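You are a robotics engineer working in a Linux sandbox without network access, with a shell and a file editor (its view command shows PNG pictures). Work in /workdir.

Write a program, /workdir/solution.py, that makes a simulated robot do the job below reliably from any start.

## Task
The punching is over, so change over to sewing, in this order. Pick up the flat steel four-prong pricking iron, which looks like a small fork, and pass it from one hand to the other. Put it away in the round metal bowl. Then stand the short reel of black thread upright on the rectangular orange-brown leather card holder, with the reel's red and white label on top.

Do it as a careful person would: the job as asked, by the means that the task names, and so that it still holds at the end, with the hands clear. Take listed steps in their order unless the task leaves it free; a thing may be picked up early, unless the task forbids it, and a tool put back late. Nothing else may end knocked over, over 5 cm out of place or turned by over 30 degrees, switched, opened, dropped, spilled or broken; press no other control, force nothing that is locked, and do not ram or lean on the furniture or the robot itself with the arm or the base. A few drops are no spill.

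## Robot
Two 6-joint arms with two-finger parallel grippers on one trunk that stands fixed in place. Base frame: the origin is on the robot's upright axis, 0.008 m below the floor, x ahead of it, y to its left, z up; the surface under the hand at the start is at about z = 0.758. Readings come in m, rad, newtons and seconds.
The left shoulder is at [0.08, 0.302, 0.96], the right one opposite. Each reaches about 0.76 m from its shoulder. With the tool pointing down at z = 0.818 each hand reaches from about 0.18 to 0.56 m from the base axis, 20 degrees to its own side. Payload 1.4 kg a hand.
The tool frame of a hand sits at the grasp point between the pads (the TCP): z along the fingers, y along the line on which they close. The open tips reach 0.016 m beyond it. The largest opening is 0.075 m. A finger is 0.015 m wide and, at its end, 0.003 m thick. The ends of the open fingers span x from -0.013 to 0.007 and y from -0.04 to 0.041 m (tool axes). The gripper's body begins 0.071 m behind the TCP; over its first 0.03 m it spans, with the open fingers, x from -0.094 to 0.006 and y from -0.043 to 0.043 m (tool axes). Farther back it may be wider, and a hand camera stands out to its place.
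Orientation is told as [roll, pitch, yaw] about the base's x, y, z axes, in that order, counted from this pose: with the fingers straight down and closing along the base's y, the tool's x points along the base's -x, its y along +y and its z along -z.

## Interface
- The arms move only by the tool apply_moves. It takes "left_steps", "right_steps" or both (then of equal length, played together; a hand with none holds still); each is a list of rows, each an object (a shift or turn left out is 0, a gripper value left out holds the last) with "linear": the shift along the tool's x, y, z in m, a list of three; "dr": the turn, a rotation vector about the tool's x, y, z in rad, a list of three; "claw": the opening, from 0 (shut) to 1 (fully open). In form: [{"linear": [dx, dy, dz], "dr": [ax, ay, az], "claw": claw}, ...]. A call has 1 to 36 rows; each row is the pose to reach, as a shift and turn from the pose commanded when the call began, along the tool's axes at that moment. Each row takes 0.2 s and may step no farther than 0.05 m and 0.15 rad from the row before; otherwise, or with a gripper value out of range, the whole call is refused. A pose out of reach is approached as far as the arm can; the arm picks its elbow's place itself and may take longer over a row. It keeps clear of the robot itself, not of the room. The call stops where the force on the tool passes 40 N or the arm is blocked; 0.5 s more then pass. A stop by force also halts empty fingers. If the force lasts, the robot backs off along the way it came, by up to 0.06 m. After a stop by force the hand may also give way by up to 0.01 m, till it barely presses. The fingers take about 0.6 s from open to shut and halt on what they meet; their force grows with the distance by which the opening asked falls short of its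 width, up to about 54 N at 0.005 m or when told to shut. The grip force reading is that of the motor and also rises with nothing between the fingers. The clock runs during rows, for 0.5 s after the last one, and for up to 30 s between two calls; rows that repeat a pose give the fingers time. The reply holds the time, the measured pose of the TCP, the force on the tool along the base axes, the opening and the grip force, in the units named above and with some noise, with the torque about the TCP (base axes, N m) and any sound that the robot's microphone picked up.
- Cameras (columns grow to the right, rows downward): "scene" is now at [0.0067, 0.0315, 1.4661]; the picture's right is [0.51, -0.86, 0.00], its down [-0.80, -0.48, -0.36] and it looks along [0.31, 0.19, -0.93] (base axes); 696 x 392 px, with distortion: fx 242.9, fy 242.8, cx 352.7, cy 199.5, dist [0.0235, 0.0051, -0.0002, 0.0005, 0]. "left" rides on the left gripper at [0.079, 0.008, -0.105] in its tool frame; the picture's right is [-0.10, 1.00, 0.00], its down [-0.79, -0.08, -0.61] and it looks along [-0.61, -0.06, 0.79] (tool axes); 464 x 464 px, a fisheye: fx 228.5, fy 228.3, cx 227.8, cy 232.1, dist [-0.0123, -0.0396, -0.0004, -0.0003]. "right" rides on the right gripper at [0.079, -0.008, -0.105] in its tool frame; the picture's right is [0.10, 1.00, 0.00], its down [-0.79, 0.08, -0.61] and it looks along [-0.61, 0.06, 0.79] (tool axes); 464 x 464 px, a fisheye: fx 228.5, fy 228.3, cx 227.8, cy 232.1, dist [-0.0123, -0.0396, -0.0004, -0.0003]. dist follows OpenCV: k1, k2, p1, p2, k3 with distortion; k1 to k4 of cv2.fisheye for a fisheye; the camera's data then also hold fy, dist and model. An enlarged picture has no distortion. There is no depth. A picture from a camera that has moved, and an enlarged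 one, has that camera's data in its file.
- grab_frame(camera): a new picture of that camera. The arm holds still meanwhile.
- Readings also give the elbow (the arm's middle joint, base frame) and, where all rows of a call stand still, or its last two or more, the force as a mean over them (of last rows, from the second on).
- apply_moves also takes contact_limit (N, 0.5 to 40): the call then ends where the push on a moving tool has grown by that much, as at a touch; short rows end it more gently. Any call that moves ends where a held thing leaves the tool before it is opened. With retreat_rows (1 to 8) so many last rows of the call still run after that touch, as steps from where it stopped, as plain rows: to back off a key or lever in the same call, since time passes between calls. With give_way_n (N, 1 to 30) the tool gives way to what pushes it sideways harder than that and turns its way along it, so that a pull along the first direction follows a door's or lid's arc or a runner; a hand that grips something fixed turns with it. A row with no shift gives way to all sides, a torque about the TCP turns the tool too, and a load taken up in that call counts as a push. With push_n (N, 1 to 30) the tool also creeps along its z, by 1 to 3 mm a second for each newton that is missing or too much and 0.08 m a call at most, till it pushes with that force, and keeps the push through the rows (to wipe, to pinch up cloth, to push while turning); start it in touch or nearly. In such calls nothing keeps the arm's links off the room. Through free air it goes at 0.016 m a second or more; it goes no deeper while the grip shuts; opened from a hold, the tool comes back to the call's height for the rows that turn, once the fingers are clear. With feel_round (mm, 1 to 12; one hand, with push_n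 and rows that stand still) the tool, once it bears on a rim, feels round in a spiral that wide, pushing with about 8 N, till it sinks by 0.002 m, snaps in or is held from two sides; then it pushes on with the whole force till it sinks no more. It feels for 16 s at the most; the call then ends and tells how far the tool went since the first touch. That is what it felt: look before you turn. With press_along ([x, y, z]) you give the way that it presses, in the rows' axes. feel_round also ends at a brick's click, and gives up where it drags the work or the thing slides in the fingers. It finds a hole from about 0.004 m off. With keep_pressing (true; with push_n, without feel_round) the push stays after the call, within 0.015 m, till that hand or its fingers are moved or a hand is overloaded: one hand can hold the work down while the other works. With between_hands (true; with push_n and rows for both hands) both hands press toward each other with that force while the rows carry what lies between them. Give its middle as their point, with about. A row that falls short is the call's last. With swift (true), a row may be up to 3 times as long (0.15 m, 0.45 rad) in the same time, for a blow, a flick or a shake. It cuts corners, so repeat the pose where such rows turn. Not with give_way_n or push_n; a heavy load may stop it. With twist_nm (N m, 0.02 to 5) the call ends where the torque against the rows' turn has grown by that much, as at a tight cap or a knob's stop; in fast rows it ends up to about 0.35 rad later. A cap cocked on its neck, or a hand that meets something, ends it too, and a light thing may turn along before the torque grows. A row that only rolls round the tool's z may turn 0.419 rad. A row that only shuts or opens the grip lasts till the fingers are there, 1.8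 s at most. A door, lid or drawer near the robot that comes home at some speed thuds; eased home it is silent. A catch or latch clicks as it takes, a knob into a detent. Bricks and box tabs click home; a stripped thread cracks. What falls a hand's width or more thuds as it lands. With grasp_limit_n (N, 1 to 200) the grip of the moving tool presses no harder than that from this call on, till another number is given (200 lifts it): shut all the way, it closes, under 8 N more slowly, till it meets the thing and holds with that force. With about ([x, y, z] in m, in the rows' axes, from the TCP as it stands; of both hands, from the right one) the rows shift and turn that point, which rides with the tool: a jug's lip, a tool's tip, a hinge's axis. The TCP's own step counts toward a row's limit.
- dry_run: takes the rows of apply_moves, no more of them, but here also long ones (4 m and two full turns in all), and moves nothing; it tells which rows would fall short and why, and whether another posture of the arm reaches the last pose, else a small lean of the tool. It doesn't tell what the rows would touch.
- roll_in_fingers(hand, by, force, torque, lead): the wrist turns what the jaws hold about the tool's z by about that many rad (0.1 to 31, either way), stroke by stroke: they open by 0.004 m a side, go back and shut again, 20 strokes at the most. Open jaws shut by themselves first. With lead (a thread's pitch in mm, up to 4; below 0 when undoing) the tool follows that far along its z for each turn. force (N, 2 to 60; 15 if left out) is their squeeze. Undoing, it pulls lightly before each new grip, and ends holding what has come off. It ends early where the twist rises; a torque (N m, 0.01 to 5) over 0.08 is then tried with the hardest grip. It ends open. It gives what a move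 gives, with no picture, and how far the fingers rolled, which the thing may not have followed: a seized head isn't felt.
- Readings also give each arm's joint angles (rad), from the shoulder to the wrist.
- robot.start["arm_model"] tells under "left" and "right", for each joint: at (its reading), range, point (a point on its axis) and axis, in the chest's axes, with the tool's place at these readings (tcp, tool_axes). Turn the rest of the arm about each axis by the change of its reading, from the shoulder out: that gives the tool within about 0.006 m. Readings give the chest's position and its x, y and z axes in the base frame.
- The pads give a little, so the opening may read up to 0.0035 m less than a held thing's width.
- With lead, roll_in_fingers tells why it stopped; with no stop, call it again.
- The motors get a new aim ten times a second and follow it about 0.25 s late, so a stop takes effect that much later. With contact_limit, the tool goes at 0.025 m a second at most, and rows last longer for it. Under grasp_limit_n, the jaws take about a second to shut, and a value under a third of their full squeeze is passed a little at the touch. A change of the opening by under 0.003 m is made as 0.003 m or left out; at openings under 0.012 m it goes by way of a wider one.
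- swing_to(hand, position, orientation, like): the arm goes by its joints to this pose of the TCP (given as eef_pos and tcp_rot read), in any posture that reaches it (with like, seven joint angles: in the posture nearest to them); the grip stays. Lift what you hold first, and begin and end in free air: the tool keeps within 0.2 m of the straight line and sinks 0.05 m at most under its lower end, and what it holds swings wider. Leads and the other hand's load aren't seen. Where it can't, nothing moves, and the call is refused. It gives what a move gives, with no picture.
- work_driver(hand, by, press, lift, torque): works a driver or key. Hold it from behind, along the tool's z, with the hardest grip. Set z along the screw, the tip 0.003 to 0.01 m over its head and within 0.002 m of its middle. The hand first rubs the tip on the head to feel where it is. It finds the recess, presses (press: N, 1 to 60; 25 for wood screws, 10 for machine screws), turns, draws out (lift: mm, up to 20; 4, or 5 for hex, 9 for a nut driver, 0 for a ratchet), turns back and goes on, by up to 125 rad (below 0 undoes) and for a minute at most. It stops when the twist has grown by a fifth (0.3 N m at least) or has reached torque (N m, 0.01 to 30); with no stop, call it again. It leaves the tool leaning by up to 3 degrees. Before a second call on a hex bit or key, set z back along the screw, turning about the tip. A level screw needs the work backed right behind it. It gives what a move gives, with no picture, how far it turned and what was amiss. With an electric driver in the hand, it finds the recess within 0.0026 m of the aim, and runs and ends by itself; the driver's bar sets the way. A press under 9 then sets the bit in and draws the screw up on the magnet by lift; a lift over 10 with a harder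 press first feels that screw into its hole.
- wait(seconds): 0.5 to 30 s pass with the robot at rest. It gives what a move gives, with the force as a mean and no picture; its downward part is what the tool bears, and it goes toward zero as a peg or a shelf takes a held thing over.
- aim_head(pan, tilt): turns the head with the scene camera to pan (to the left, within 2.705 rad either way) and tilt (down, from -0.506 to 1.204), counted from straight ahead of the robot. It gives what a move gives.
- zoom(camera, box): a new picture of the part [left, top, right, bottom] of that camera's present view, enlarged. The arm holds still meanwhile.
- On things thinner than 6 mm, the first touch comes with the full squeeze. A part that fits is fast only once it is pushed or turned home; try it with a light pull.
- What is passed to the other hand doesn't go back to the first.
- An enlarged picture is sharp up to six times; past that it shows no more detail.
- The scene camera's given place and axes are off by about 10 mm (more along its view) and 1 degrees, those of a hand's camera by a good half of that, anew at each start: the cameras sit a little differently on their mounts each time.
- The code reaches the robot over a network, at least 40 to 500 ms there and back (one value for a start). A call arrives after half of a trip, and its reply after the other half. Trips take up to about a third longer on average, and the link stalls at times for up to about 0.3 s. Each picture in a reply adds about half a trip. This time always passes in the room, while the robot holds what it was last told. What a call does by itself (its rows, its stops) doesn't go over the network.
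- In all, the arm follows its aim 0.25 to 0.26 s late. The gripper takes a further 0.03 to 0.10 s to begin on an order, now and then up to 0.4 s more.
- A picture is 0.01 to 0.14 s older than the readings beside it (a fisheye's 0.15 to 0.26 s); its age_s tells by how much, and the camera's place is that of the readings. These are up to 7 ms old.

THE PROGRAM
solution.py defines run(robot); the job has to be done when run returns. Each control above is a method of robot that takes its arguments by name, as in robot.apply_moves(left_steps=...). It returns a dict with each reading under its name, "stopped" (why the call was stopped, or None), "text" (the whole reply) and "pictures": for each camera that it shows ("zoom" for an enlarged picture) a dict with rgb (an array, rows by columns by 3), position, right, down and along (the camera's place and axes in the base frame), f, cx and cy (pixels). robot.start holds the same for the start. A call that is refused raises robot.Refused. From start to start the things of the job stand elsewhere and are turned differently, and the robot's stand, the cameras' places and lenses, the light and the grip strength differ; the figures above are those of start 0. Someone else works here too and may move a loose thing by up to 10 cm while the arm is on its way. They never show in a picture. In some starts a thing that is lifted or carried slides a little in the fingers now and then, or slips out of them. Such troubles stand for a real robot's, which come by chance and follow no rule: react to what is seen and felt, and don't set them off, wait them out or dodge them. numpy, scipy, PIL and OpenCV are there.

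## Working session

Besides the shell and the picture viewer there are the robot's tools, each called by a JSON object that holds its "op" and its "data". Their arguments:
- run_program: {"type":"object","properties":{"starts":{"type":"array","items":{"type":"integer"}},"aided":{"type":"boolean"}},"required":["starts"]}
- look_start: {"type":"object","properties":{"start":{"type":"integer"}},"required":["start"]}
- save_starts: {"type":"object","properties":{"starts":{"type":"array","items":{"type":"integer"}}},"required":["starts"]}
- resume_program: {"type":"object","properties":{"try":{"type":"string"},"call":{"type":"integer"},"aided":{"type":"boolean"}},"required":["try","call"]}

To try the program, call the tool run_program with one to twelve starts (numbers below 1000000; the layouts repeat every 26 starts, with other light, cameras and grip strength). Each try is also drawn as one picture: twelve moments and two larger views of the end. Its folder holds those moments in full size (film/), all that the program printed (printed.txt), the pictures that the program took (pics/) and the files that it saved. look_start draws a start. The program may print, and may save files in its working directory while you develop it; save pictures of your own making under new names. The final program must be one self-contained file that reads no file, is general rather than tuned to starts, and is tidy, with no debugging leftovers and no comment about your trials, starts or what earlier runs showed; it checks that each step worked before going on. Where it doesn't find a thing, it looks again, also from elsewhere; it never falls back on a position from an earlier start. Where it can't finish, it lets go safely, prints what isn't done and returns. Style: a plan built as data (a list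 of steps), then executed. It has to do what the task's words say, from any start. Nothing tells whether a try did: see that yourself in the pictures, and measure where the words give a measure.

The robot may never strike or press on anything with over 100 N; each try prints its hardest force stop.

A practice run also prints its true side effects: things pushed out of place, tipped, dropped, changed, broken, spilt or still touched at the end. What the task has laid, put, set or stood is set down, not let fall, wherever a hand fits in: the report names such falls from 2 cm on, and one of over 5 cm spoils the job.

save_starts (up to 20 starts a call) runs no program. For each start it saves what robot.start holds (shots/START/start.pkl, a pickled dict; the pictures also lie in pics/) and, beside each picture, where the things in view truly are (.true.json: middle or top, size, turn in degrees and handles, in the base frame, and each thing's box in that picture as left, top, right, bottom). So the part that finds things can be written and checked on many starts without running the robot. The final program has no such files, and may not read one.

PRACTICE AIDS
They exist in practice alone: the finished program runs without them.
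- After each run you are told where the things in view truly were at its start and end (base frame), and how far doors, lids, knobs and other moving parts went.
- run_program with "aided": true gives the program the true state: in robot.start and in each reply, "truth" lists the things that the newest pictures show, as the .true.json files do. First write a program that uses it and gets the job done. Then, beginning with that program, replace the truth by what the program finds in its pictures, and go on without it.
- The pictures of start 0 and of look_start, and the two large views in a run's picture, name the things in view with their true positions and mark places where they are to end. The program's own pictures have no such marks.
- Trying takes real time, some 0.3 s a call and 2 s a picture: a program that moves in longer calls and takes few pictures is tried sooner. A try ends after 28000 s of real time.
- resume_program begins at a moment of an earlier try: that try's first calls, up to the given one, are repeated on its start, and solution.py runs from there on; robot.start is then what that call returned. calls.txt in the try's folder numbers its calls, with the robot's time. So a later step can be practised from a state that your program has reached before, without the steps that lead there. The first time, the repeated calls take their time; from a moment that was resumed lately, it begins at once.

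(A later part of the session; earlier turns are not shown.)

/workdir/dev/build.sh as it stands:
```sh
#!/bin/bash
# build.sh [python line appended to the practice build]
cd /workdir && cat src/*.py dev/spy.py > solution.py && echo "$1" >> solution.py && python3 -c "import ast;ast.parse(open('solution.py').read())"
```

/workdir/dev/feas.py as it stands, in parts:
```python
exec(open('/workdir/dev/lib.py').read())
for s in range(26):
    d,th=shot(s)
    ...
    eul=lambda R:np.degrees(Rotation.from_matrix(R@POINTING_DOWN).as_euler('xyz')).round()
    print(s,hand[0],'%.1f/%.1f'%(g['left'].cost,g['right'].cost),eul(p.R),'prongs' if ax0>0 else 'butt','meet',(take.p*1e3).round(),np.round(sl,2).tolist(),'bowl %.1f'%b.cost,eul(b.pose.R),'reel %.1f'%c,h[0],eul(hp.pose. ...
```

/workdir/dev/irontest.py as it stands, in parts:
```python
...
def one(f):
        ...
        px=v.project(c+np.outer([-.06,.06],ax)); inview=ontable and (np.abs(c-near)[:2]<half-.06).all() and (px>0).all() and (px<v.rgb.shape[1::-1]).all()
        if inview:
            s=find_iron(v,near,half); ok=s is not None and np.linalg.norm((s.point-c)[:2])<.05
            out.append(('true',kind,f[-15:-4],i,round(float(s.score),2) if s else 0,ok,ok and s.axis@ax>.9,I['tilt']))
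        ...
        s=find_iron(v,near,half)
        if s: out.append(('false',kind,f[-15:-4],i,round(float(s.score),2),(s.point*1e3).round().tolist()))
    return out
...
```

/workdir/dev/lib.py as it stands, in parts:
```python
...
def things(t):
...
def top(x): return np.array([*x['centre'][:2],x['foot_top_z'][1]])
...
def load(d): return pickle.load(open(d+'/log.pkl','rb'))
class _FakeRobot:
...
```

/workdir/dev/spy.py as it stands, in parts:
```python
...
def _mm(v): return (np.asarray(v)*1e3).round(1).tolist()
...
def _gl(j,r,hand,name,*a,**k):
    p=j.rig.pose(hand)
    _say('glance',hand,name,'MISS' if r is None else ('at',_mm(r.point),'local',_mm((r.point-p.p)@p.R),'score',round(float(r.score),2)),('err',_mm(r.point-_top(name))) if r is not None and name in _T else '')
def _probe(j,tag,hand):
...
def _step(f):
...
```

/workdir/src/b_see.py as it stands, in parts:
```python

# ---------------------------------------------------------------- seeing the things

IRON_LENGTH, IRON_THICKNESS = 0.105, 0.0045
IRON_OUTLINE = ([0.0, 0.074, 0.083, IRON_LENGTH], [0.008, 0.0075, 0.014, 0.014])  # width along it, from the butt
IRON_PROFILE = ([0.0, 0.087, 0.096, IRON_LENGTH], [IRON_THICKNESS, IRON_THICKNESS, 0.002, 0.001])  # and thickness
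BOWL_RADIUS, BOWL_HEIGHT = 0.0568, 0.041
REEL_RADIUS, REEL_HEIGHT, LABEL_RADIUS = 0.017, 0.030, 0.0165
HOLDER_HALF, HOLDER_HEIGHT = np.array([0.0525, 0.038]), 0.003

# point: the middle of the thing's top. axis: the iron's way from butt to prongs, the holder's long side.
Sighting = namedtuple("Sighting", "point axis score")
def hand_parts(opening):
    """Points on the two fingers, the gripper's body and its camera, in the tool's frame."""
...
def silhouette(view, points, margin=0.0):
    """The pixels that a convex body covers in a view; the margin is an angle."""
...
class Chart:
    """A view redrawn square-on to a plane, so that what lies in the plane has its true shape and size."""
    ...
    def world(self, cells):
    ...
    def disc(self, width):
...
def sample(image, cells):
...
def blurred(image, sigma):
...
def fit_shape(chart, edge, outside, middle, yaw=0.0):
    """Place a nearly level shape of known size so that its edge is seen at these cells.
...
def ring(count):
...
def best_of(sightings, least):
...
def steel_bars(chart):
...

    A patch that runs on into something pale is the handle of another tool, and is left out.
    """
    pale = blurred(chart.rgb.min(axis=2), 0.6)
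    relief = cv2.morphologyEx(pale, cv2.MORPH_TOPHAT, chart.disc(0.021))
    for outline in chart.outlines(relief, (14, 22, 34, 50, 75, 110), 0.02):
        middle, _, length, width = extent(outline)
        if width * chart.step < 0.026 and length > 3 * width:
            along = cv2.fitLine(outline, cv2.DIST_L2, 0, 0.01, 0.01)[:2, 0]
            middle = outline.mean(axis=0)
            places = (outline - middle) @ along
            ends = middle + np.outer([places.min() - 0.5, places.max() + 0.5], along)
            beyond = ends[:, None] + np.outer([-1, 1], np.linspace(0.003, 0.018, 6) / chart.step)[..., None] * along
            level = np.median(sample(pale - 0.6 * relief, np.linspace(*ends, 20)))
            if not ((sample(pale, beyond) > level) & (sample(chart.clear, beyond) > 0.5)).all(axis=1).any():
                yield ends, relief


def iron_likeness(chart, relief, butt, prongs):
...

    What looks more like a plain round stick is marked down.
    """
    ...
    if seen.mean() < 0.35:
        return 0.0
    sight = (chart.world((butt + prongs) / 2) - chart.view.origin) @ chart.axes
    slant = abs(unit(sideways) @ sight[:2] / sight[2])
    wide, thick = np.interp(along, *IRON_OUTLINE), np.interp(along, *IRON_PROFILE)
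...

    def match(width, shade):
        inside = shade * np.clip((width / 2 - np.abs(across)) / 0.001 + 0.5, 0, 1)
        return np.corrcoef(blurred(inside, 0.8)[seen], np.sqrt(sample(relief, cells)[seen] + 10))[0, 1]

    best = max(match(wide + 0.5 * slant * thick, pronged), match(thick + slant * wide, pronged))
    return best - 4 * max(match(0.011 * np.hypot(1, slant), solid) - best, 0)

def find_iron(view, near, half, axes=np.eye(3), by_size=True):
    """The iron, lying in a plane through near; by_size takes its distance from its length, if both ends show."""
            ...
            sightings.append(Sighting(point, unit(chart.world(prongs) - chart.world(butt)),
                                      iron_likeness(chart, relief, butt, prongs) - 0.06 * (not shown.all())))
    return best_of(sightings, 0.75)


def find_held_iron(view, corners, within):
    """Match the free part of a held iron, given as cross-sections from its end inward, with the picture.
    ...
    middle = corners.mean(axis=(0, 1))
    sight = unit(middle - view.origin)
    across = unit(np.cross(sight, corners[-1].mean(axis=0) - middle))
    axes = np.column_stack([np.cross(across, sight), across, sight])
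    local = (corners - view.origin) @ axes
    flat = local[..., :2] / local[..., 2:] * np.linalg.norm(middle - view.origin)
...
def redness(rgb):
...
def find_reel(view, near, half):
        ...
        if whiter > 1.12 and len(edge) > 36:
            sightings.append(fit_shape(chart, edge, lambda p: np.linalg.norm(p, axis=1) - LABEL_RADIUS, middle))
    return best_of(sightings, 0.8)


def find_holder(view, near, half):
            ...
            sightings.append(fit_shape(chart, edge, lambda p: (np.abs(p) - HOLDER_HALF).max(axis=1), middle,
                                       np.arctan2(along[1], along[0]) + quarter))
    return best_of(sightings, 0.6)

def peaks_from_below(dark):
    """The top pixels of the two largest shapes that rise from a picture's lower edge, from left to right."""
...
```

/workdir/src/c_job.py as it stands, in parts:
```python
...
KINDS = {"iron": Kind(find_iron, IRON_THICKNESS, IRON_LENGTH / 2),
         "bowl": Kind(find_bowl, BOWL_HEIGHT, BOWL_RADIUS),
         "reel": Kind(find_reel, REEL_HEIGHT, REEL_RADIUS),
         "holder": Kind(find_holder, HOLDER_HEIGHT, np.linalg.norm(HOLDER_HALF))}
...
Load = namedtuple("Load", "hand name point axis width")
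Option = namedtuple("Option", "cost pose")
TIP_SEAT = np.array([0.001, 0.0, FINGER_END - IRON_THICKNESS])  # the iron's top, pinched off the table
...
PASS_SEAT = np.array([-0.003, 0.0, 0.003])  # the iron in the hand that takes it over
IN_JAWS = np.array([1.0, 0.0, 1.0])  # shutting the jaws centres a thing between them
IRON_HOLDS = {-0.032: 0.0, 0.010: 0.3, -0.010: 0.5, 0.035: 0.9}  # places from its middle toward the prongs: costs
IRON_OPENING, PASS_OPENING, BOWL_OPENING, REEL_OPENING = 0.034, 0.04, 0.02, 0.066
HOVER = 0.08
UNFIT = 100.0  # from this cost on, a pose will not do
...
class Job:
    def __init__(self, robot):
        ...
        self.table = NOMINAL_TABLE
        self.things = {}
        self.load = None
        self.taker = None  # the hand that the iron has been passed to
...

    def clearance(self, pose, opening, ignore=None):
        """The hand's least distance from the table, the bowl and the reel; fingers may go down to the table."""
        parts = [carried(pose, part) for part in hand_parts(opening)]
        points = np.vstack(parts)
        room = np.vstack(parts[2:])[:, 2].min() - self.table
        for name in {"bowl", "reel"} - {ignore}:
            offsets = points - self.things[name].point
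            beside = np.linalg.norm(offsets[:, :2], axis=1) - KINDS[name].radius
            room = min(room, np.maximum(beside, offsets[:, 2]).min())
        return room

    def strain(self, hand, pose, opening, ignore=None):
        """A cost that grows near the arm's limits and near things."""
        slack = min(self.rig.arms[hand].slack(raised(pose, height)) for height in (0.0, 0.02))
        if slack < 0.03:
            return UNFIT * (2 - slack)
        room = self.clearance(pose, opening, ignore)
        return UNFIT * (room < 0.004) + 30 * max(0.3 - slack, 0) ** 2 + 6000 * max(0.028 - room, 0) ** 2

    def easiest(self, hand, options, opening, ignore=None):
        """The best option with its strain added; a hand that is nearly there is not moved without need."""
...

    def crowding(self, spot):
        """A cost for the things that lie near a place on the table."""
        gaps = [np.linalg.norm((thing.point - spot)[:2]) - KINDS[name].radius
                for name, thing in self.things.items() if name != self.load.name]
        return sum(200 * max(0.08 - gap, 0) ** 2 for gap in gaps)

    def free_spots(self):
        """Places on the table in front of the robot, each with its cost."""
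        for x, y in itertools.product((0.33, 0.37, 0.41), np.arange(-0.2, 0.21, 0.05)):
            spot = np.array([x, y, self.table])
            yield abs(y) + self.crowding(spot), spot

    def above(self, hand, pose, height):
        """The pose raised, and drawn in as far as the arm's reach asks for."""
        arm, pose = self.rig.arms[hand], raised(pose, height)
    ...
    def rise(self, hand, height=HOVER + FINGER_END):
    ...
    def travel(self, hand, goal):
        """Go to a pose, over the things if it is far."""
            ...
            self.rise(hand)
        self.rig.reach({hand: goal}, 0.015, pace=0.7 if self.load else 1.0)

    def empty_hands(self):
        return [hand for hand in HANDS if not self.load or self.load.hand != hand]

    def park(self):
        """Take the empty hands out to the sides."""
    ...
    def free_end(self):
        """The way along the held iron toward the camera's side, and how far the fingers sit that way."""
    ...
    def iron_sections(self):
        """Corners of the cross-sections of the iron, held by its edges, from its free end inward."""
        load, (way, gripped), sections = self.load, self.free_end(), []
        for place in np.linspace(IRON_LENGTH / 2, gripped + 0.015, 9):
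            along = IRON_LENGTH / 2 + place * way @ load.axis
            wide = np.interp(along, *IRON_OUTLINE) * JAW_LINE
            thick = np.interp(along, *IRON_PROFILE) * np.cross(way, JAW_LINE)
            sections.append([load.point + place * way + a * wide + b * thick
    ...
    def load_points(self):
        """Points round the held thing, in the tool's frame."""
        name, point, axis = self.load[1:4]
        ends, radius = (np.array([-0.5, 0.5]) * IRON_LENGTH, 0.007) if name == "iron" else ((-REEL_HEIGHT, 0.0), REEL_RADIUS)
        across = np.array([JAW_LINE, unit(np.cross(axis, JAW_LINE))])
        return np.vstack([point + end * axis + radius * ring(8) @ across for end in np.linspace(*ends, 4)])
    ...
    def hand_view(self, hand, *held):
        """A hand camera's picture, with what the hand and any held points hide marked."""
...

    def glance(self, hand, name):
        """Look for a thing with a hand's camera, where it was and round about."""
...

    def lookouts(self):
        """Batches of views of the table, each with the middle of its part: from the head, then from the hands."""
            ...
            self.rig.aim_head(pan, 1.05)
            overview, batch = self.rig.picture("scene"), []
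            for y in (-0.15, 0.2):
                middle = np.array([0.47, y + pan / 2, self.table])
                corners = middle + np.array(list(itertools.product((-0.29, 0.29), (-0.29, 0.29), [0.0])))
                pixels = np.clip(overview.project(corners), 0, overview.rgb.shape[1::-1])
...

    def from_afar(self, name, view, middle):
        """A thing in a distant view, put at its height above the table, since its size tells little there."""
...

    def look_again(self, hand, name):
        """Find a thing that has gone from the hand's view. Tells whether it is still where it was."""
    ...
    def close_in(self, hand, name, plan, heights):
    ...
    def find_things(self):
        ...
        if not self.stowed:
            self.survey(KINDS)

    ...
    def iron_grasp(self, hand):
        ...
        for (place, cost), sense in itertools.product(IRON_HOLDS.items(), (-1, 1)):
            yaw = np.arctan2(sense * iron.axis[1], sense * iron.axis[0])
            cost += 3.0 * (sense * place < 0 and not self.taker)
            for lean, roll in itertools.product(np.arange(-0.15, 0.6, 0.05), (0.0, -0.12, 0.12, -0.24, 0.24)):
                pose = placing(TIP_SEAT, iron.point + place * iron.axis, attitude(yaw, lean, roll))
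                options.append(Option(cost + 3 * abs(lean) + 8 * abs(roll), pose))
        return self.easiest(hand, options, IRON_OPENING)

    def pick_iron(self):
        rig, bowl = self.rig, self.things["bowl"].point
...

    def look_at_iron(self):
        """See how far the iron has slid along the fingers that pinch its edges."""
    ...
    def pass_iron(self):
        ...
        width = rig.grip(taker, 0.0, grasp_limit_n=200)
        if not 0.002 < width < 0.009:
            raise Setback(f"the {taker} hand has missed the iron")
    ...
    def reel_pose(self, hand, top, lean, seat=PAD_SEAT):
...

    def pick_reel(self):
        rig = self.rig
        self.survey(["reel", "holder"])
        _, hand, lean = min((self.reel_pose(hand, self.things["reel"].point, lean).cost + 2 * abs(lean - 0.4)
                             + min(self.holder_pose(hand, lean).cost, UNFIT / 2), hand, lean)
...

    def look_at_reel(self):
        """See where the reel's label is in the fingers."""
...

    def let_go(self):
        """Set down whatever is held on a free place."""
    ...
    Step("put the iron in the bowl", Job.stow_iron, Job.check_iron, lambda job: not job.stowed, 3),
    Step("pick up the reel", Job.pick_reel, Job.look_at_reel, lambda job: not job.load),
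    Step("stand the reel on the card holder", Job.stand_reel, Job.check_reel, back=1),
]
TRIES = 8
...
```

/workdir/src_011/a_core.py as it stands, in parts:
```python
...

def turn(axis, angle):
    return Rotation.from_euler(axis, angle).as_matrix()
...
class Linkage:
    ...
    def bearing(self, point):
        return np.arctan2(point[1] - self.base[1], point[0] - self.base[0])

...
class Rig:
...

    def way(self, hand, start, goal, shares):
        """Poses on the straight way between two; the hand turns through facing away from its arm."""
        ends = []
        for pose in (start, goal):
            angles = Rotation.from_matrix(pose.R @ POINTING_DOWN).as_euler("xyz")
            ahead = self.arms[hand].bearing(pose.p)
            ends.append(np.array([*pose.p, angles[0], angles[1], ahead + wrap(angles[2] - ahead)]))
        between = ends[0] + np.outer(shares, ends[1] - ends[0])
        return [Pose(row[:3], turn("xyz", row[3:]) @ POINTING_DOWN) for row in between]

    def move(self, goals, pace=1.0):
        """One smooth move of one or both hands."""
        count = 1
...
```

```bash
cd /workdir && python3 - <<'E'
def rep(a,b):
    global s
    assert s.count(a)==1,(s.count(a),a)
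    s=s.replace(a,b)
def between(a,b,new):
    global s
    i=s.index(a); k=s.index(b,i); s=s[:i]+new+s[k:]

p='src/a_core.py'; s=open(p).read()
between('    def way(self','    def move(self','''    def way(self, hand, start, goal, shares):
        """Poses on the straight way between two; the hand tilts evenly and spins through facing away from its arm."""
        ends = []
        for pose in (start, goal):
            tilt = np.cross(-UP, pose.R[:, 2]) / np.sinc(np.arccos(np.clip(-pose.R[2, 2], -1, 1)) / np.pi)
            spin = Rotation.from_rotvec(-tilt).as_matrix() @ pose.R @ POINTING_DOWN
            ahead = self.arms[hand].bearing(pose.p)
            ends.append(np.array([*pose.p, *tilt, ahead + wrap(yaw_of(spin[:, 0]) - ahead)]))
        between = ends[0] + np.outer(shares, ends[1] - ends[0])
        return [Pose(row[:3], Rotation.from_rotvec(row[3:6]).as_matrix() @ attitude(row[6])) for row in between]

''')
rep('''def turn(axis''','''def yaw_of(way):
    return np.arctan2(way[1], way[0])


def turn(axis''')
rep("return np.arctan2(point[1] - self.base[1], point[0] - self.base[0])","return yaw_of(point - self.base)")
open(p,'w').write(s)

p='src/b_see.py'; s=open(p).read()
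rep('''REEL_RADIUS, REEL_HEIGHT, LABEL_RADIUS = 0.017, 0.030, 0.0165
''','''REEL_RADIUS, REEL_HEIGHT, LABEL_RADIUS = 0.017, 0.030, 0.0165
THREAD_RADIUS, FLANGE_THICKNESS = 0.0135, 0.0028
''')
rep('''# point: the middle of the thing's top. axis: the iron's way from butt to prongs, the holder's long side.''',
'''# point: the middle of the thing's top. axis: toward the iron's prongs or the reel's label; the holder's long side.''')
rep('''            beyond = ends[:, None] + np.outer([-1, 1], np.linspace(0.003, 0.018, 6) / chart.step)[..., None] * along
            level = np.median(sample(pale - 0.6 * relief, np.linspace(*ends, 20)))
            if not ((sample(pale, beyond) > level) & (sample(chart.clear, beyond) > 0.5)).all(axis=1).any():
                yield ends, relief
''','''            if not (runs_on(ends[0], -along) or runs_on(ends[1], along)):
                yield ends, relief
''')
rep('''    A patch that runs on into something pale is the handle of another tool, and is left out.''','''    A patch that runs on into a pale block is the handle of another tool, and is left out.''')
rep('''chart.disc(0.021))
    for outline''','''chart.disc(0.021))
    block = np.array(list(itertools.product((0.004, 0.008, 0.012, 0.016), (-0.014, -0.007, 0.007, 0.014))))

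    def runs_on(end, way):
        cells = end + block @ [way, [-way[1], way[0]]] / chart.step
        beyond = sample(pale, cells)[sample(chart.clear, cells) > 0.5]
        level = sample(pale - 0.45 * relief, end - np.outer(np.arange(0.005, 0.025, 0.003), way) / chart.step).mean()
        return len(beyond) > 3 and np.median(beyond) > level

    for outline''')
rep('''def find_held_iron(''','''def facing(sight, way):
    """Axes of the plane square to a line of sight, the first as near to a given way as can be."""
    across = unit(np.cross(sight, way))
    return np.column_stack([np.cross(across, unit(sight)), across, unit(sight)])


def find_held_iron(''')
rep('''    sight = unit(middle - view.origin)
    across = unit(np.cross(sight, corners[-1].mean(axis=0) - middle))
    axes = np.column_stack([np.cross(across, sight), across, sight])
''','''    axes = facing(middle - view.origin, corners[-1].mean(axis=0) - middle)
''')
rep('''            sightings.append(fit_shape(chart, edge, lambda p: np.linalg.norm(p, axis=1) - LABEL_RADIUS, middle))
    return best_of(sightings, 0.8)
''','''            label = fit_shape(chart, edge, lambda p: np.linalg.norm(p, axis=1) - LABEL_RADIUS, middle)
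            sightings.append(label._replace(axis=UP))
    return best_of(sightings, 0.8)


def match_reel(view, middle, within, axes, scales):
    """Match drawings of the reel's pale flanges, at several axes and distances, with the picture near a point."""
    sight, step, size = middle - view.origin, 0.0008, 76
    chart = Chart(view, middle, within + size * step / 2, step, facing(sight, view.axes[:, 0]))
    light = np.sqrt(chart.rgb.min(axis=2) + 1.5 * np.maximum(redness(chart.rgb), 0) * chart.rgb[..., 0] + 10)
    sightings, end = [], REEL_HEIGHT / 2
    for axis, scale in itertools.product(axes, scales):
        drawing, rim = np.zeros((size, size), np.uint8), ring(24) @ facing(axis, sight).T[:2]
        nearer = -axis * np.sign(axis @ sight)
        for span, radius, shade in (((-end, FLANGE_THICKNESS - end), REEL_RADIUS, 255),
                                    ((FLANGE_THICKNESS - end, end), THREAD_RADIUS, 40),
                                    ((end - FLANGE_THICKNESS, end), REEL_RADIUS, 255)):
            local = np.vstack([scale * sight + place * nearer + radius * rim for place in span]) @ chart.axes
            cells = local[:, :2] / local[:, 2:] * np.linalg.norm(sight) / step + size / 2
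            cv2.fillConvexPoly(drawing, cv2.convexHull(np.round(16 * cells).astype(np.int32)), shade, shift=4)
        match = cv2.matchTemplate(light, blurred(drawing.astype(np.float32), 1.2), cv2.TM_CCOEFF_NORMED)
        _, score, _, place = cv2.minMaxLoc(match)
        point = view.origin + scale * (chart.world(np.add(place, size / 2)) - view.origin)
        sightings.append(Sighting(point, nearer, score))
    return best_of(sightings, -1.0)


def find_tipped_reel(view, near, half):
    """The reel on its side or upside down. The end that is in view is either the label or plain."""
    chart, sightings = Chart(view, near - REEL_HEIGHT / 2 * UP, half, 0.002), []
    relief = cv2.morphologyEx(chart.rgb.min(axis=2), cv2.MORPH_TOPHAT, chart.disc(0.045))
    relief = blurred(relief * chart.clear, 0.015 / chart.step)
    for row, column in np.argwhere((relief > 10) & (relief == cv2.dilate(relief, chart.disc(0.04)))):
        axes = [UP, *map(heading, np.arange(0.0, np.pi, 0.2))]
        seen = match_reel(view, chart.world([column, row]), 0.025, axes, (0.87, 1.0, 1.15))
        if seen.score > 0.6:
            axes = [turn("z", angle) @ seen.axis for angle in np.arange(-0.15, 0.16, 0.05)]
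            middle, nearer, score = match_reel(view, seen.point, 0.004, axes, np.arange(0.91, 1.1, 0.02))
            face = Chart(view, middle + REEL_HEIGHT / 2 * nearer, LABEL_RADIUS, 0.001, facing(nearer, np.ones(3)))
            labelled = np.quantile(redness(face.rgb), 0.8) > 0.13
            sightings.append(Sighting(middle + REEL_HEIGHT / 2 * UP, nearer if labelled else -nearer, score))
    return best_of(sightings, 0.75)
''')
rep("np.arctan2(along[1], along[0]) + quarter","yaw_of(along) + quarter")
rep('''def peaks_from_below''','''def find_table_edge(view, near):
    """The straight line at which the brown floor gives way to the black table; its axis points onto the table."""
    sightings = []
    for angle in np.arange(-0.3, 0.31, 0.03):
        chart = Chart(view, near, (0.18, 0.3), 0.004, turn("z", angle))
        warmth = np.sqrt(np.maximum(2 * chart.rgb[..., 0] - chart.rgb[..., 2], 0))
        drop = np.quantile(warmth[:, :-3] - warmth[:, 3:], 0.3, axis=0)
        sightings.append(Sighting(chart.world([drop.argmax() + 1.5, len(warmth) / 2]), heading(angle), drop.max()))
    return best_of(sightings, 0.8)


def peaks_from_below''')
open(p,'w').write(s)
E
cat > dev/x.py <<'E'
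exec(open('/workdir/dev/lib.py').read())
O=pickle.load(open('/workdir/dev/over.pkl','rb')); by={}
for s,(p,T,_) in O.items():
    e=find_table_edge(View(p),np.array([.3,0,.755])); by.setdefault(int(s)%26,[]).append(e and (round(e.point[0]*1e3),round(np.degrees(yaw_of(e.axis))),round(float(e.score),1)))
print(dict(sorted(by.items())))
for r,i,o,T,e,start in pickle.load(open('/workdir/dev/lying.pkl','rb')):
    c=np.array(T['reel']['centre']); t=time.time()
    if e: 
        h,s=e; rb=_FakeRobot(start); rb.pic=o; j=Job(rb); j.rig.camera_shift=s['shift']; j.rig.reading=s['reading']; v=j.hand_view(h); near=c+[.02,.02,.015]; half=.17
    else: v=View(o['pictures']['zoom']); near=np.array([.47,-.15,c[2]+.015]); half=.29
    s=find_tipped_reel(v,near,half)
    print(r[-2:],i,e[0][0] if e else 's',s and ((s.point-c-[0,0,.015])*1e3).round(),s and (round(np.degrees(yaw_of(s.axis))),round(s.axis[2]),round(s.score,2)),'%.1fs'%(time.time()-t),end=' | ')
E
python3 dev/x.py; echo; python3 dev/irontest.py 2>&1 | sed 's/np.True_/T/g; s/np.False_/F/g'
```

```text
{0: [(230, 5, 2.3), (234, 5, 2.9)], 1: [(238, 7, 2.4)], 2: [(254, 2, 2.3), (270, 2, 2.1)], 3: [(210, -2, 3.5), (234, 0, 2.7)], 4: [(206, 0, 3.0), (214, 2, 3.3)], 5: [(222, -3, 2.4), (258, -3, 3.0)], 6: [(250, 0, 2.3)], 7: [(298, 2, 2.5), (278, 2, 2.5)], 8: [(254, 3, 1.9)], 9: [(298, 0, 2.4)], 10: [(278, -5, 2.6)], 11: [(246, -3, 2.5)], 12: [(230, -5, 2.8)], 13: [(258, 2, 2.9)], 14: [(314, 7, 2.7), (306, 7, 1.9), (310, 5, 2.2)], 15: [(302, -5, 2.8), (322, -3, 2.2)], 16: [(250, 2, 2.6), (234, 2, 2.4)], 17: [(294, 3, 3.3), (306, 3, 2.6)], 18: [(274, -3, 2.4), (286, -3, 2.8)], 19: [(270, -2, 2.1), (286, -3, 2.6)], 20: [(254, 3, 2.9), (222, 3, 2.9)], 21: [(250, -3, 2.5), (242, -2, 2.8)], 22: [(306, -5, 2.2), (306, -7, 2.5)], 23: [(310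, -2, 2.2)], 24: [(222, -3, 3.3), (230, -3, 2.7)], 25: [(226, 3, 3.4), (242, 3, 3.3)]}
54 156 s [ 19. -13. -17.] (-20, 0, 0.91) 0.8s | 54 157 s [ 19. -14. -17.] (-20, 0, 0.91) 0.4s | 54 160 s [ 23.  -9. -17.] (-20, 0, 0.91) 0.8s | 54 161 s [ 23.  -9. -17.] (-20, 0, 0.91) 0.3s | 54 164 s [ 14. -15. -18.] (-20, 0, 0.9) 0.4s | 54 165 s [ 14. -15. -18.] (-20, 0, 0.92) 0.8s | 54 167 l [16. -8.  6.] (-17, 0, 0.9) 0.2s | 54 169 l None None 0.0s | 54 173 l [ 10. -22.  -3.] (-20, 0, 0.91) 0.2s | 54 176 r [30. 18. 18.] (-17, 0, 0.77) 0.1s | 54 180 r None None 0.1s | 54 182 r [ 2. 15. 10.] (-22, 0, 0.85) 0.2s | 54 187 s [ 19. -13. -17.] (-20, 0, 0.91) 0.9s | 54 188 s [ 19. -13. -18.] (-20, 0, 0.91) 0.4s | 54 191 s [ 24.  -9. -18.] (-20, 0, 0.91) 0.9s | 54 192 s [ 23.  -9. -17.] (-20, 0, 0.91) 0.4s | 57 288 s [ 20.  -5. -20.] (-57, 0, 0.8) 1.2s | 57 289 s [ 20.  -5. -20.] (-57, 0, 0.81) 0.5s | 57 292 s [ 22.   0. -20.] (-57, 0, 0.81) 0.8s | 57 293 s [ 22.   0. -20.] (-57, 0, 0.82) 0.4s | 57 296 s [ 18.  -8. -20.] (-57, 0, 0.8) 0.9s | 57 297 s [ 18.  -8. -20.] (-57, 0, 0.81) 0.9s | 57 299 l [-11.  -9. -12.] (-60, 0, 0.89) 0.3s | 57 305 l [ -3.   3. -14.] (-60, 0, 0.84) 0.4s | 57 308 r [ 11.  13. -10.] (-57, 0, 0.9) 0.3s | 57 312 r None None 0.3s | 57 314 r [ 6. 18.  1.] (-57, 0, 0.87) 0.6s | 57 319 s [ 21.  -4. -20.] (-57, 0, 0.8) 1.3s | 57 320 s [ 21.  -5. -21.] (-57, 0, 0.81) 0.6s | 57 323 s [ 22.   0. -20.] (-57, 0, 0.82) 0.8s | 57 324 s [ 22.   0. -20.] (-57, 0, 0.83) 0.4s | 57 327 s [ 18.  -8. -20.] (-57, 0, 0.82) 0.8s | 66 118 s [10. 12. -7.] (-123, 0, 0.93) 1.1s | 66 119 s [10. 12. -7.] (-123, 0, 0.93) 0.9s | 66 122 s [ 13.  13. -21.] (-123, 0, 0.93) 1.1s | 66 123 s [ 14.  13. -21.] (-123, 0, 0.93) 0.6s | 66 126 s [16. 10. -7.] (-123, 0, 0.94) 1.1s | 66 127 s [16. 10. -7.] (-123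, 0, 0.95) 1.2s | 66 129 l None None 0.4s | 66 131 l None None 0.2s | 66 133 l None None 0.4s | 66 135 l [  7. -26.   8.] (-126, 0, 0.83) 0.3s | 66 138 r [ -8.  -0. -23.] (-126, 0, 0.95) 0.6s | 66 142 l [ -0. -19.   7.] (54, 0, 0.82) 0.3s | 66 145 l [  2. -21.   7.] (54, 0, 0.88) 0.2s | 66 149 s [10. 12. -7.] (-123, 0, 0.93) 1.4s | 66 150 s [10. 12. -7.] (-123, 0, 0.93) 0.9s | 66 153 s [ 13.  13. -21.] (-123, 0, 0.93) 1.2s | 
scene 94 [ 0.  0. 95. 98.]
('013_start52', 37, 0.85, T, T, 0)
('013_start56', 89, 0, False, False, 178)
('013_start56', 108, 0, False, False, 178)
('013_start56', 127, 0, False, False, 178)
('013_start56', 148, 0, False, False, 178)
('013_start56', 167, 0, False, False, 178)
('013_start56', 186, 0, False, False, 178)
('013_start56', 205, 0, False, False, 178)
('013_start56', 226, 0, False, False, 178)
false
20
('011_start24', 66, 0.89, [238.0, -451.0, 598.0])
('012_start26', 8, 0.88, [316.0, -435.0, 590.0])
('011_start24', 67, 0.87, [242.0, 382.0, 756.0])
('012_start47', 8, 0.87, [278.0, -481.0, 572.0])
('012_start47', 67, 0.87, [275.0, -478.0, 583.0])
('013_start56', 185, 0.84, [554.0, -111.0, 872.0])
('013_start56', 204, 0.84, [554.0, -111.0, 872.0])
('/010_start4', 8, 0.82, [232.0, -384.0, 644.0])
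('013_start56', 126, 0.81, [560.0, -112.0, 865.0])
('011_start24', 11, 0.77, [203.0, -366.0, 747.0])
('012_start28', 8, 0.77, [184.0, 85.0, 746.0])
('013_start52', 11, 0.77, [264.0, -140.0, 654.0])
('013_start55', 8, 0.77, [232.0, -407.0, 750.0])
('013_start59', 8, 0.77, [279.0, -160.0, 660.0])
iron 203 [ 0.  84.1 94.  97. ]
('013_start56', 111, 0.84, T, T, 178)
('013_start56', 130, 0.82, T, T, 178)
('013_start56', 170, 0.78, T, T, 178)
('013_start56', 189, 0, False, False, 178)
('013_start56', 208, 0, False, False, 178)
false
12
('013_start53', 42, 0.85, [211.0, -25.0, 762.0])
('013_start55', 41, 0.82, [661.0, -240.0, 746.0])
('013_start66', 42, 0.82, [326.0, -216.0, 755.0])
('013_start50', 90, 0.81, [664.0, -223.0, 764.0])
('013_start53', 45, 0.81, [289.0, -298.0, 763.0])
('013_start50', 15, 0.8, [215.0, -325.0, 754.0])
('013_start55', 94, 0.8, [657.0, -240.0, 749.0])
('011_start24', 15, 0.79, [212.0, -338.0, 760.0])
('010_start11', 12, 0.77, [666.0, -251.0, 759.0])
('011_start13', 19, 0.77, [265.0, -262.0, 748.0])
('012_start25', 15, 0.77, [230.0, -86.0, 744.0])
('/010_start6', 12, 0.76, [687.0, -193.0, 760.0])
```

```bash
cd /workdir && cat > dev/ed.py <<'E'
class F:
    def __init__(s,p): s.p=p; s.s=open(p).read()
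    def rep(s,a,b):
        assert s.s.count(a)==1,(s.s.count(a),a)
        s.s=s.s.replace(a,b)
    def between(s,a,b,new):
        i=s.s.index(a); k=s.s.index(b,i+1); s.s=s.s[:i]+new+s.s[k:]
    def __enter__(s): return s
    def __exit__(s,t,*a):
        if t is None: open(s.p,'w').write(s.s)
E
PYTHONPATH=dev python3 - <<'E'
from ed import F
with F('src/b_see.py') as f:
    f.rep('''    What looks more like a plain round stick is marked down.''','''    What is faint, or looks more like a plain round stick, is marked down.''')
    f.rep('''np.sqrt(sample(relief, cells)[seen] + 10))[0, 1]''','''np.sqrt(levels + 10))[0, 1]''')
    f.rep('''        return 0.0
    sight =''','''        return 0.0
    levels = sample(relief, cells)[seen]
    sight =''')
    f.rep('''    return best - 4 * max(match(0.011 * np.hypot(1, slant), solid) - best, 0)''',
'''    faintness = max(1 - np.quantile(levels, 0.92) / 50, 0)
    return best - 0.4 * faintness - 4 * max(match(0.011 * np.hypot(1, slant), solid) - best, 0)''')
with F('src/c_job.py') as f:
    f.rep('''IN_JAWS =''','''TURN_SEAT = np.array([-0.003, 0.0, 0.008])  # the middle of a reel that is to be turned over
IN_JAWS =''')
    f.rep("0.034, 0.04, 0.02, 0.066","0.03, 0.04, 0.02, 0.066")
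    f.rep('''        self.things = {}
''','''        self.edge = None  # the table's near edge
        self.things = {}
''')
    f.between('    def clearance(','    def easiest(','''    def clearance(self, pose, opening, ignore=None):
        """How far the gripper's body and camera are over the table, and the whole hand from the bowl and reel."""
        parts = [carried(pose, part) for part in hand_parts(opening)]
        points, room = np.vstack(parts), np.inf
        for name in {"bowl", "reel"} - {ignore}:
            offsets = points - self.things[name].point
            beside = np.linalg.norm(offsets[:, :2], axis=1) - KINDS[name].radius
            room = min(room, np.maximum(beside, offsets[:, 2]).min())
        return np.vstack(parts[2:])[:, 2].min() - self.table, room

    def strain(self, hand, pose, opening, ignore=None):
        """A cost that grows near the arm's limits and near things."""
        slack = min(self.rig.arms[hand].slack(raised(pose, height)) for height in (0.0, 0.02))
        if slack < 0.03:
            return UNFIT * (2 - slack)
        over, room = self.clearance(pose, opening, ignore)
        return (UNFIT * (over < 0.004 or room < -0.004) + 30 * max(0.3 - slack, 0) ** 2
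                + 6000 * max(0.028 - min(over, room), 0) ** 2)

''')
    f.between('    def crowding(','    def above(','''    def crowding(self, spot):
        """A cost for the things that lie near a place on the table, and for the table's edge."""
        gaps = [np.linalg.norm((thing.point - spot)[:2]) - KINDS[name].radius
                for name, thing in self.things.items() if name != self.load.name]
        if self.edge:
            gaps.append((spot - self.edge.point) @ self.edge.axis - 0.02)
        return sum(200 * max(0.08 - gap, 0) ** 2 for gap in gaps)

    def free_spots(self):
        """Places on the table in front of the robot, each with its cost, the best first."""
        spots = [np.array([x, y, self.table]) for x in np.arange(0.33, 0.5, 0.03) for y in np.arange(-0.2, 0.21, 0.05)]
        return sorted(((spot[0] + abs(spot[1]) + self.crowding(spot), spot) for spot in spots), key=lambda s: s[0])

''')
    f.rep('''        self.rig.reach({hand: goal}, 0.015, pace=0.7 if self.load else 1.0)
''','''        self.rig.reach({hand: goal}, 0.015, pace=0.7 if self.load else 1.0)
        if np.linalg.norm(goal.p - self.rig.pose(hand).p) > 0.04:
            raise OutOfReach(f"the {hand} hand does not get where it is sent")
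''')
    f.rep('''"""Corners of the cross-sections of the iron, held by its edges, from its free end inward."""
        load, (way, gripped), sections = self.load, self.free_end(), []
''','''"""Corners of the cross-sections of the held iron, from its free end inward."""
        load, (way, gripped), sections = self.load, self.free_end(), []
        pinched, free = (IRON_OUTLINE, IRON_PROFILE) if load.width > IRON_THICKNESS else (IRON_PROFILE, IRON_OUTLINE)
''')
    f.rep("np.interp(along, *IRON_OUTLINE) * JAW_LINE","np.interp(along, *pinched) * JAW_LINE")
    f.rep("np.interp(along, *IRON_PROFILE) * np.cross","np.interp(along, *free) * np.cross")
    f.rep('''        ends, radius = (np.array([-0.5, 0.5]) * IRON_LENGTH, 0.007) if name == "iron" else ((-REEL_HEIGHT, 0.0), REEL_RADIUS)
''','''        *ends, radius = (-IRON_LENGTH / 2, IRON_LENGTH / 2, 0.007) if name == "iron" else (-REEL_HEIGHT, 0, REEL_RADIUS)
''')
    f.between('    def glance(','    def lookouts(','''    def search(self, name, view, near, half, tipped=False):
        """Look for a thing in a view; the bowl and the reel may hide a part of the iron."""
        if name == "iron":
            for tall in self.things.keys() & {"bowl", "reel"}:
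                view.clear[silhouette(view, self.things[tall].point + KINDS[tall].radius * ring(24) @ np.eye(2, 3))] = 0
        return (find_tipped_reel if tipped else KINDS[name].find)(view, near, half)

    def glance(self, hand, name):
        """Look for a thing with a hand's camera, where it was and round about."""
        view = self.hand_view(hand, self.load_points()) if self.load else self.hand_view(hand)
        kind, tipped = KINDS[name], name == "reel" and self.reel_tipped()
        seen = self.search(name, view, self.things[name].point, kind.radius + 0.15, tipped)
        if seen:
            self.things[name] = seen = self.search(name, view, seen.point, kind.radius + 0.035, tipped) or seen
            self.table = seen.point[2] - kind.height
        return seen

''')
    f.rep('''            overview, batch = self.rig.picture("scene"), []
''','''            overview, batch = self.rig.picture("scene"), []
            self.edge = self.edge or find_table_edge(overview, np.array([0.3, 0.0, self.table]))
''')
    f.rep("itertools.product((-0.29, 0.29), (-0.29, 0.29), [0.0])","itertools.product((-0.29, 0.35), (-0.29, 0.29), [0.0])")
    f.between('    def from_afar(','    def look_again(','''    def from_afar(self, name, batch, tipped=False):
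        """A thing in distant views, put at its height above the table, since its size tells little there."""
        height, sightings = self.table + KINDS[name].height, []
        for view, middle in batch:
            seen = self.search(name, view, np.array([*middle[:2], height]), 0.29, tipped)
            if seen and abs(seen.point[2] - height) < 0.1:
                sight = seen.point - view.origin
                sightings.append(seen._replace(point=view.origin + sight * (height - view.origin[2]) / sight[2]))
        return best_of(sightings, 0.0)

    def survey(self, names):
        """Find things anywhere on the table."""
        missing = list(names)
        self.park()
        for batch in self.lookouts():
            for name in list(missing):
                seen = self.from_afar(name, batch) or (name == "reel" and self.from_afar(name, batch, tipped=True))
                if seen:
                    self.things[name] = seen
                    missing.remove(name)
            if not missing:
                return self.park()
        raise Setback("cannot find the " + " or the ".join(missing))

''')
    f.rep('self.survey(KINDS)','self.survey(["bowl", "reel", "holder", "iron"])')
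    f.rep('''            yaw = np.arctan2(sense * iron.axis[1], sense * iron.axis[0])
''','')
    f.rep('''(0.0, -0.12, 0.12, -0.24, 0.24)):
                pose = placing(TIP_SEAT, iron.point + place * iron.axis, attitude(yaw, lean, roll))
''','''(0.0, -0.12, 0.12)):
                R = attitude(yaw_of(sense * iron.axis), lean, roll)
                pose = placing(TIP_SEAT, iron.point + place * iron.axis, R)
''')
    f.between('    def pick_iron(','    def look_at_iron(','''    def touch_down(self, hand, goal):
        """Stand the open fingers on the table on both sides of the iron; the touch tells the table's height."""
        rig = self.rig
        for _ in range(3):
            rig.approach(hand, raised(goal, 0.008 + 0.025 * np.linalg.norm(goal.R[:2, 2])))
            if not rig.lower_to_touch(hand, goal.p[2] - 0.03):
                raise Setback("the fingers do not meet the table")
            pose, meant = rig.pose(hand), self.things["iron"]
            self.table = carried(pose, np.vstack(hand_parts(rig.opening(hand))))[:, 2].min()
            near = np.array([*meant.point[:2], self.table + IRON_THICKNESS])
            iron = find_iron(self.hand_view(hand), near, 0.09, by_size=False)
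            if not iron or abs(iron.axis @ meant.axis) < 0.95:
                break
            self.things["iron"] = meant._replace(point=iron.point)
            goal = Pose(goal.p + iron.point - meant.point, goal.R)
            missing = carried(goal, TIP_SEAT) - carried(pose, TIP_SEAT)
            if abs(missing @ iron.axis) < 0.011 and abs(missing @ pose.R[:, 1]) < 0.009:
                return
            self.rise(hand, 0.04)
        raise Setback("the iron is not between the fingers")

    def pick_iron(self):
        rig, bowl = self.rig, self.things["bowl"].point
        hand = self.taker or min(HANDS, key=lambda giver: self.iron_grasp(giver).cost
                                 + 20 * np.linalg.norm(bowl - rig.arms[OTHER[giver]].base))
        rig.grip(hand, IRON_OPENING)
        self.touch_down(hand, self.close_in(hand, "iron", lambda: self.iron_grasp(hand), (HOVER, 0.03)))
        pose, iron = rig.pose(hand), self.things["iron"]
        width = rig.grip(hand, 0.0, grasp_limit_n=200)
        if not 0.002 < width < 0.016:
            raise Setback("the fingers have missed the iron")
        middle = iron.point - IRON_THICKNESS / 2 * UP
        self.load = Load(hand, "iron", (middle - pose.p) @ pose.R * IN_JAWS, unit(iron.axis @ pose.R * IN_JAWS), width)
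        self.offers = 0
        self.rise(hand)

''')
    f.rep("if not 0.002 < width < 0.009:","if not 0.002 < width < 0.016:")
    f.between('    def pick_reel(','    def look_at_reel(','''    def find_reel_and_holder(self):
        self.survey(["reel", "holder"])

    def reel_tipped(self):
        return self.things["reel"].axis[2] < 0.5

    def lift_reel(self, hand, plan, heights):
        rig = self.rig
        rig.grip(hand, REEL_OPENING)
        rig.approach(hand, self.close_in(hand, "reel", plan, heights))
        pose, reel = rig.pose(hand), self.things["reel"]
        width = rig.grip(hand, 0.0, grasp_limit_n=30)
        if not 0.022 < width < 0.038:
            raise Setback("the fingers have missed the reel")
        label = reel.point + REEL_HEIGHT / 2 * (reel.axis - UP)
        self.load = Load(hand, "reel", (label - pose.p) @ pose.R * IN_JAWS, reel.axis @ pose.R, width)
        self.rise(hand)

    def turning_grasp(self, hand):
        """Where to take a tipped reel, leaning one way so as to turn it by leaning the other."""
        reel, options = self.things["reel"], []
        middle, inverted = reel.point - REEL_HEIGHT / 2 * UP, reel.axis[2] < -0.5
        yaw = self.rig.arms[hand].bearing(middle) if inverted else yaw_of(-reel.axis)
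        for lean in np.arange(-0.55, 0.8, 0.05):
            options.append(Option(4 * (0.75 - lean), placing(TURN_SEAT, middle, attitude(yaw, lean))))
            options.append(Option(4 * (0.55 + lean), placing(TURN_SEAT, middle, attitude(yaw + np.pi, lean))))
        return self.easiest(hand, options, REEL_OPENING, "reel")

    def turn_reel(self):
        hand = min(HANDS, key=lambda hand: self.turning_grasp(hand).cost)
        self.lift_reel(hand, lambda: self.turning_grasp(hand), (HOVER, 0.04))
        self.let_go()

    def check_upright(self):
        self.find_reel_and_holder()
        if self.reel_tipped():
            raise Setback("the reel needs another turn")

    def pick_reel(self):
        _, hand, lean = min((self.reel_pose(hand, self.things["reel"].point, lean).cost + 2 * abs(lean - 0.4)
                             + min(self.holder_pose(hand, lean).cost, UNFIT / 2), hand, lean)
                            for hand in HANDS for lean in np.arange(0.1, 0.85, 0.06))

        def grasp():
            if self.reel_tipped():
                raise Setback("the reel has fallen over")
            return self.reel_pose(hand, self.things["reel"].point, lean)

        self.lift_reel(hand, grasp, (HOVER, 0.035, 0.01))

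''')
    f.between('    def let_go(','# -------------------------------------------','''    def resting_pose(self):
        """Where to put the held thing on the table: the iron level, the reel label up or else on its side."""
        load, points, options = self.load, self.load_points(), []
        asides = (0.0, -0.8, 0.8) if load.name == "iron" else (-1.6, 1.6)
        for (cost, spot), aside, lean in itertools.product(self.free_spots()[:20], asides, np.arange(-0.6, 0.9, 0.05)):
            R = attitude(self.rig.arms[load.hand].bearing(spot) + aside, lean)
            tilt = np.arccos(np.clip(R[2] @ load.axis, -1, 1))
            askew = abs(tilt - np.pi / 2) if load.name == "iron" else min(tilt, 0.55 + abs(tilt - np.pi / 2))
            pose = placing(points.mean(axis=0), spot + np.ptp(points @ R[2]) / 2 * UP, R)
            options.append(Option(3 * cost + 0.2 * abs(aside) + 12 * askew, pose))
        return self.easiest(load.hand, options, load.width + 0.03, load.name).pose

    def let_go(self):
        """Set down whatever is held on a free place."""
        if self.load:
            hand, goal = self.load.hand, self.resting_pose()
            self.travel(hand, self.above(hand, goal, HOVER))
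            self.rig.approach(hand, self.above(hand, goal, 0.03), within=0.005)
            self.set_down()
        self.park()


''')
    f.rep('''    Step("pick up the reel", Job.pick_reel, Job.look_at_reel, lambda job: not job.load),
    Step("stand the reel on the card holder", Job.stand_reel, Job.check_reel, back=1),
''','''    Step("find the reel and the card holder again", Job.find_reel_and_holder, needed=lambda job: not job.load),
    Step("turn the reel label up", Job.turn_reel, Job.check_upright, Job.reel_tipped, 1),
    Step("pick up the reel", Job.pick_reel, Job.look_at_reel, lambda job: not job.load, 2),
    Step("stand the reel on the card holder", Job.stand_reel, Job.check_reel, back=3),
''')
    f.rep('''        hand = min(HANDS, key=lambda hand: self.turning_grasp(hand).cost)
        self.lift_reel(hand, lambda: self.turning_grasp(hand), (HOVER, 0.04))
''','''        if not self.load:
            hand = min(HANDS, key=lambda hand: self.turning_grasp(hand).cost)
            self.lift_reel(hand, lambda: self.turning_grasp(hand), (HOVER, 0.04))
''')
    f.rep('''        self.survey(["reel", "holder"])
        holder = self.things["holder"]''','''        self.check_upright()
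        holder = self.things["holder"]''')
    f.rep("the reel needs another turn","the reel's label is not on top")
with F('dev/irontest.py') as f:
    f.rep('''        if inview:
''','''        for n in('bowl','reel'):
            q=KINDS[n].find(v,top(T[n]),.1) if kind=='scene' and n in T else j.things[n] if kind!='scene' else None
            if q: v.clear[silhouette(v,q.point+KINDS[n].radius*ring(24)@np.eye(2,3))]=0
        if inview:
''')
    f.rep("        if s: out.append(('false'","        if s and abs(s.point[2]-table)<.1: out.append(('false'")
with F('dev/feas.py') as f:
    f.rep("j.clearance(hp.pose,.066,'reel')","min(j.clearance(hp.pose,.066,'reel'))")
    f.rep("    t=time.time()\n","    t=time.time(); j.edge=[find_table_edge(View(v[0]),np.array([.3,0,.755])) for k,v in O.items() if int(k)%26==s][0]\n")
    f.rep("for s in range(26):","O=pickle.load(open('/workdir/dev/over.pkl','rb'))\nfor s in range(26):")
E
python3 dev/irontest.py 2>&1 | sed 's/np.True_/T/g; s/np.False_/F/g'; python3 dev/feas.py | sed 's/.*meet//; s/bowl.*//' | tr '\n' ' '
```

```text
scene 94 [85. 92. 95. 98.]
('013_start52', 37, 0.85, T, T, 0)
false
2
('011_start24', 67, 0.87, [242.0, 382.0, 756.0])
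('012_start25', 65, 0.75, [253.0, -419.0, 752.0])
iron 203 [86. 88. 94. 97.]

false
10
('013_start53', 42, 0.85, [211.0, -25.0, 762.0])
('013_start55', 41, 0.82, [661.0, -240.0, 746.0])
('013_start50', 90, 0.81, [664.0, -223.0, 764.0])
('013_start53', 45, 0.81, [289.0, -298.0, 763.0])
('013_start50', 15, 0.8, [215.0, -325.0, 754.0])
('013_start55', 94, 0.8, [657.0, -240.0, 749.0])
('011_start24', 15, 0.79, [212.0, -338.0, 760.0])
('010_start11', 12, 0.77, [666.0, -251.0, 759.0])
('011_start13', 19, 0.77, [265.0, -262.0, 748.0])
('/010_start6', 12, 0.76, [687.0, -193.0, 760.0])
 [326.   1. 849.] [0.93, 0.53, 0.5]   [356. -99. 837.] [0.86, 0.91, 0.78]   [ 356. -149.  846.] [0.81, 0.92, 0.93]   [326.   1. 838.] [0.93, 0.53, 0.48]   [326.   1. 834.] [0.93, 0.52, 0.47]   [356.  51. 834.] [0.95, 0.54, 0.55]   [ 356. -199.  843.] [0.84, 0.87, 0.93]   [ 386. -199.  836.] [0.65, 0.9, 0.96]   [ 356. -149.  845.] [0.81, 0.91, 0.93]   [ 386. -149.  849.] [0.73, 0.95, 1.01]   [356. -49. 837.] [0.88, 0.76, 0.66]   [ 326. -199.  842.] [0.76, 0.84, 0.89]   [326.   1. 832.] [0.93, 0.52, 0.47]   [326.   1. 838.] [0.93, 0.53, 0.48]   [446. -99. 831.] [0.67, 1.06, 1.13]   [386.   1. 844.] [0.91, 0.75, 0.72]   [ 356. -149.  835.] [0.84, 0.92, 0.92]   [386. -49. 834.] [0.88, 0.87, 0.78]   [ 356. -149.  841.] [0.83, 0.92, 0.93]   [356. -49. 839.] [0.91, 0.76, 0.67]   [326.   1. 849.] [0.93, 0.53, 0.5]   [326. -99. 850.] [0.86, 0.82, 0.7]   [386. -49. 836.] [0.88, 0.87, 0.78]   [ 416. -199.  847.] [0.53, 0.93, 0.99]   [ 326. -149.  834.] [0.84, 0.88, 0.82]   [ 326. -199.  839.] [0.77, 0.84, 0.89]  
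```

```bash
cd /workdir && PYTHONPATH=dev python3 - <<'E'
from ed import F
with F('src/b_see.py') as f:
    f.rep('''(not shown.all())))
    return best_of(sightings, 0.75)''','''(not shown.all())))
    return best_of(sightings, 0.8)''')
with F('dev/spy.py') as f:
    f.rep("('at',_mm(r.point),'local'","('at',_mm(r.point),'ax',round(np.degrees(yaw_of(r.axis))),round(r.axis[2]),'local'")
E
cat > dev/tip.py <<'E'
def tip_reel(j):
    top=j.things['reel'].point
    hand=min(HANDS,key=lambda h:j.reel_pose(h,top,.7).cost)
    j.lift_reel(hand,lambda:j.reel_pose(hand,j.things['reel'].point,.7),(HOVER,.035))
    for _ in range(400):
        spot=np.array([_RNG.uniform(.33,.55),_RNG.uniform(-.2,.2),j.table]); R=attitude(_RNG.uniform(-3,3),-.5)
        g=Pose(spot+.03*UP,R)
        if j.crowding(spot)<.1 and j.strain(hand,g,.066,'reel')<2 and j.strain(hand,raised(g,.06),.066,'reel')<2: break
    j.travel(hand,raised(g,.07)); j.set_down(); j.park()
PLAN=PLAN[:2]+[Step('tip',_step(tip_reel))]+PLAN[5:]
E
dev/build.sh "$(cat dev/tip.py)"
```

```text
(no output)
```

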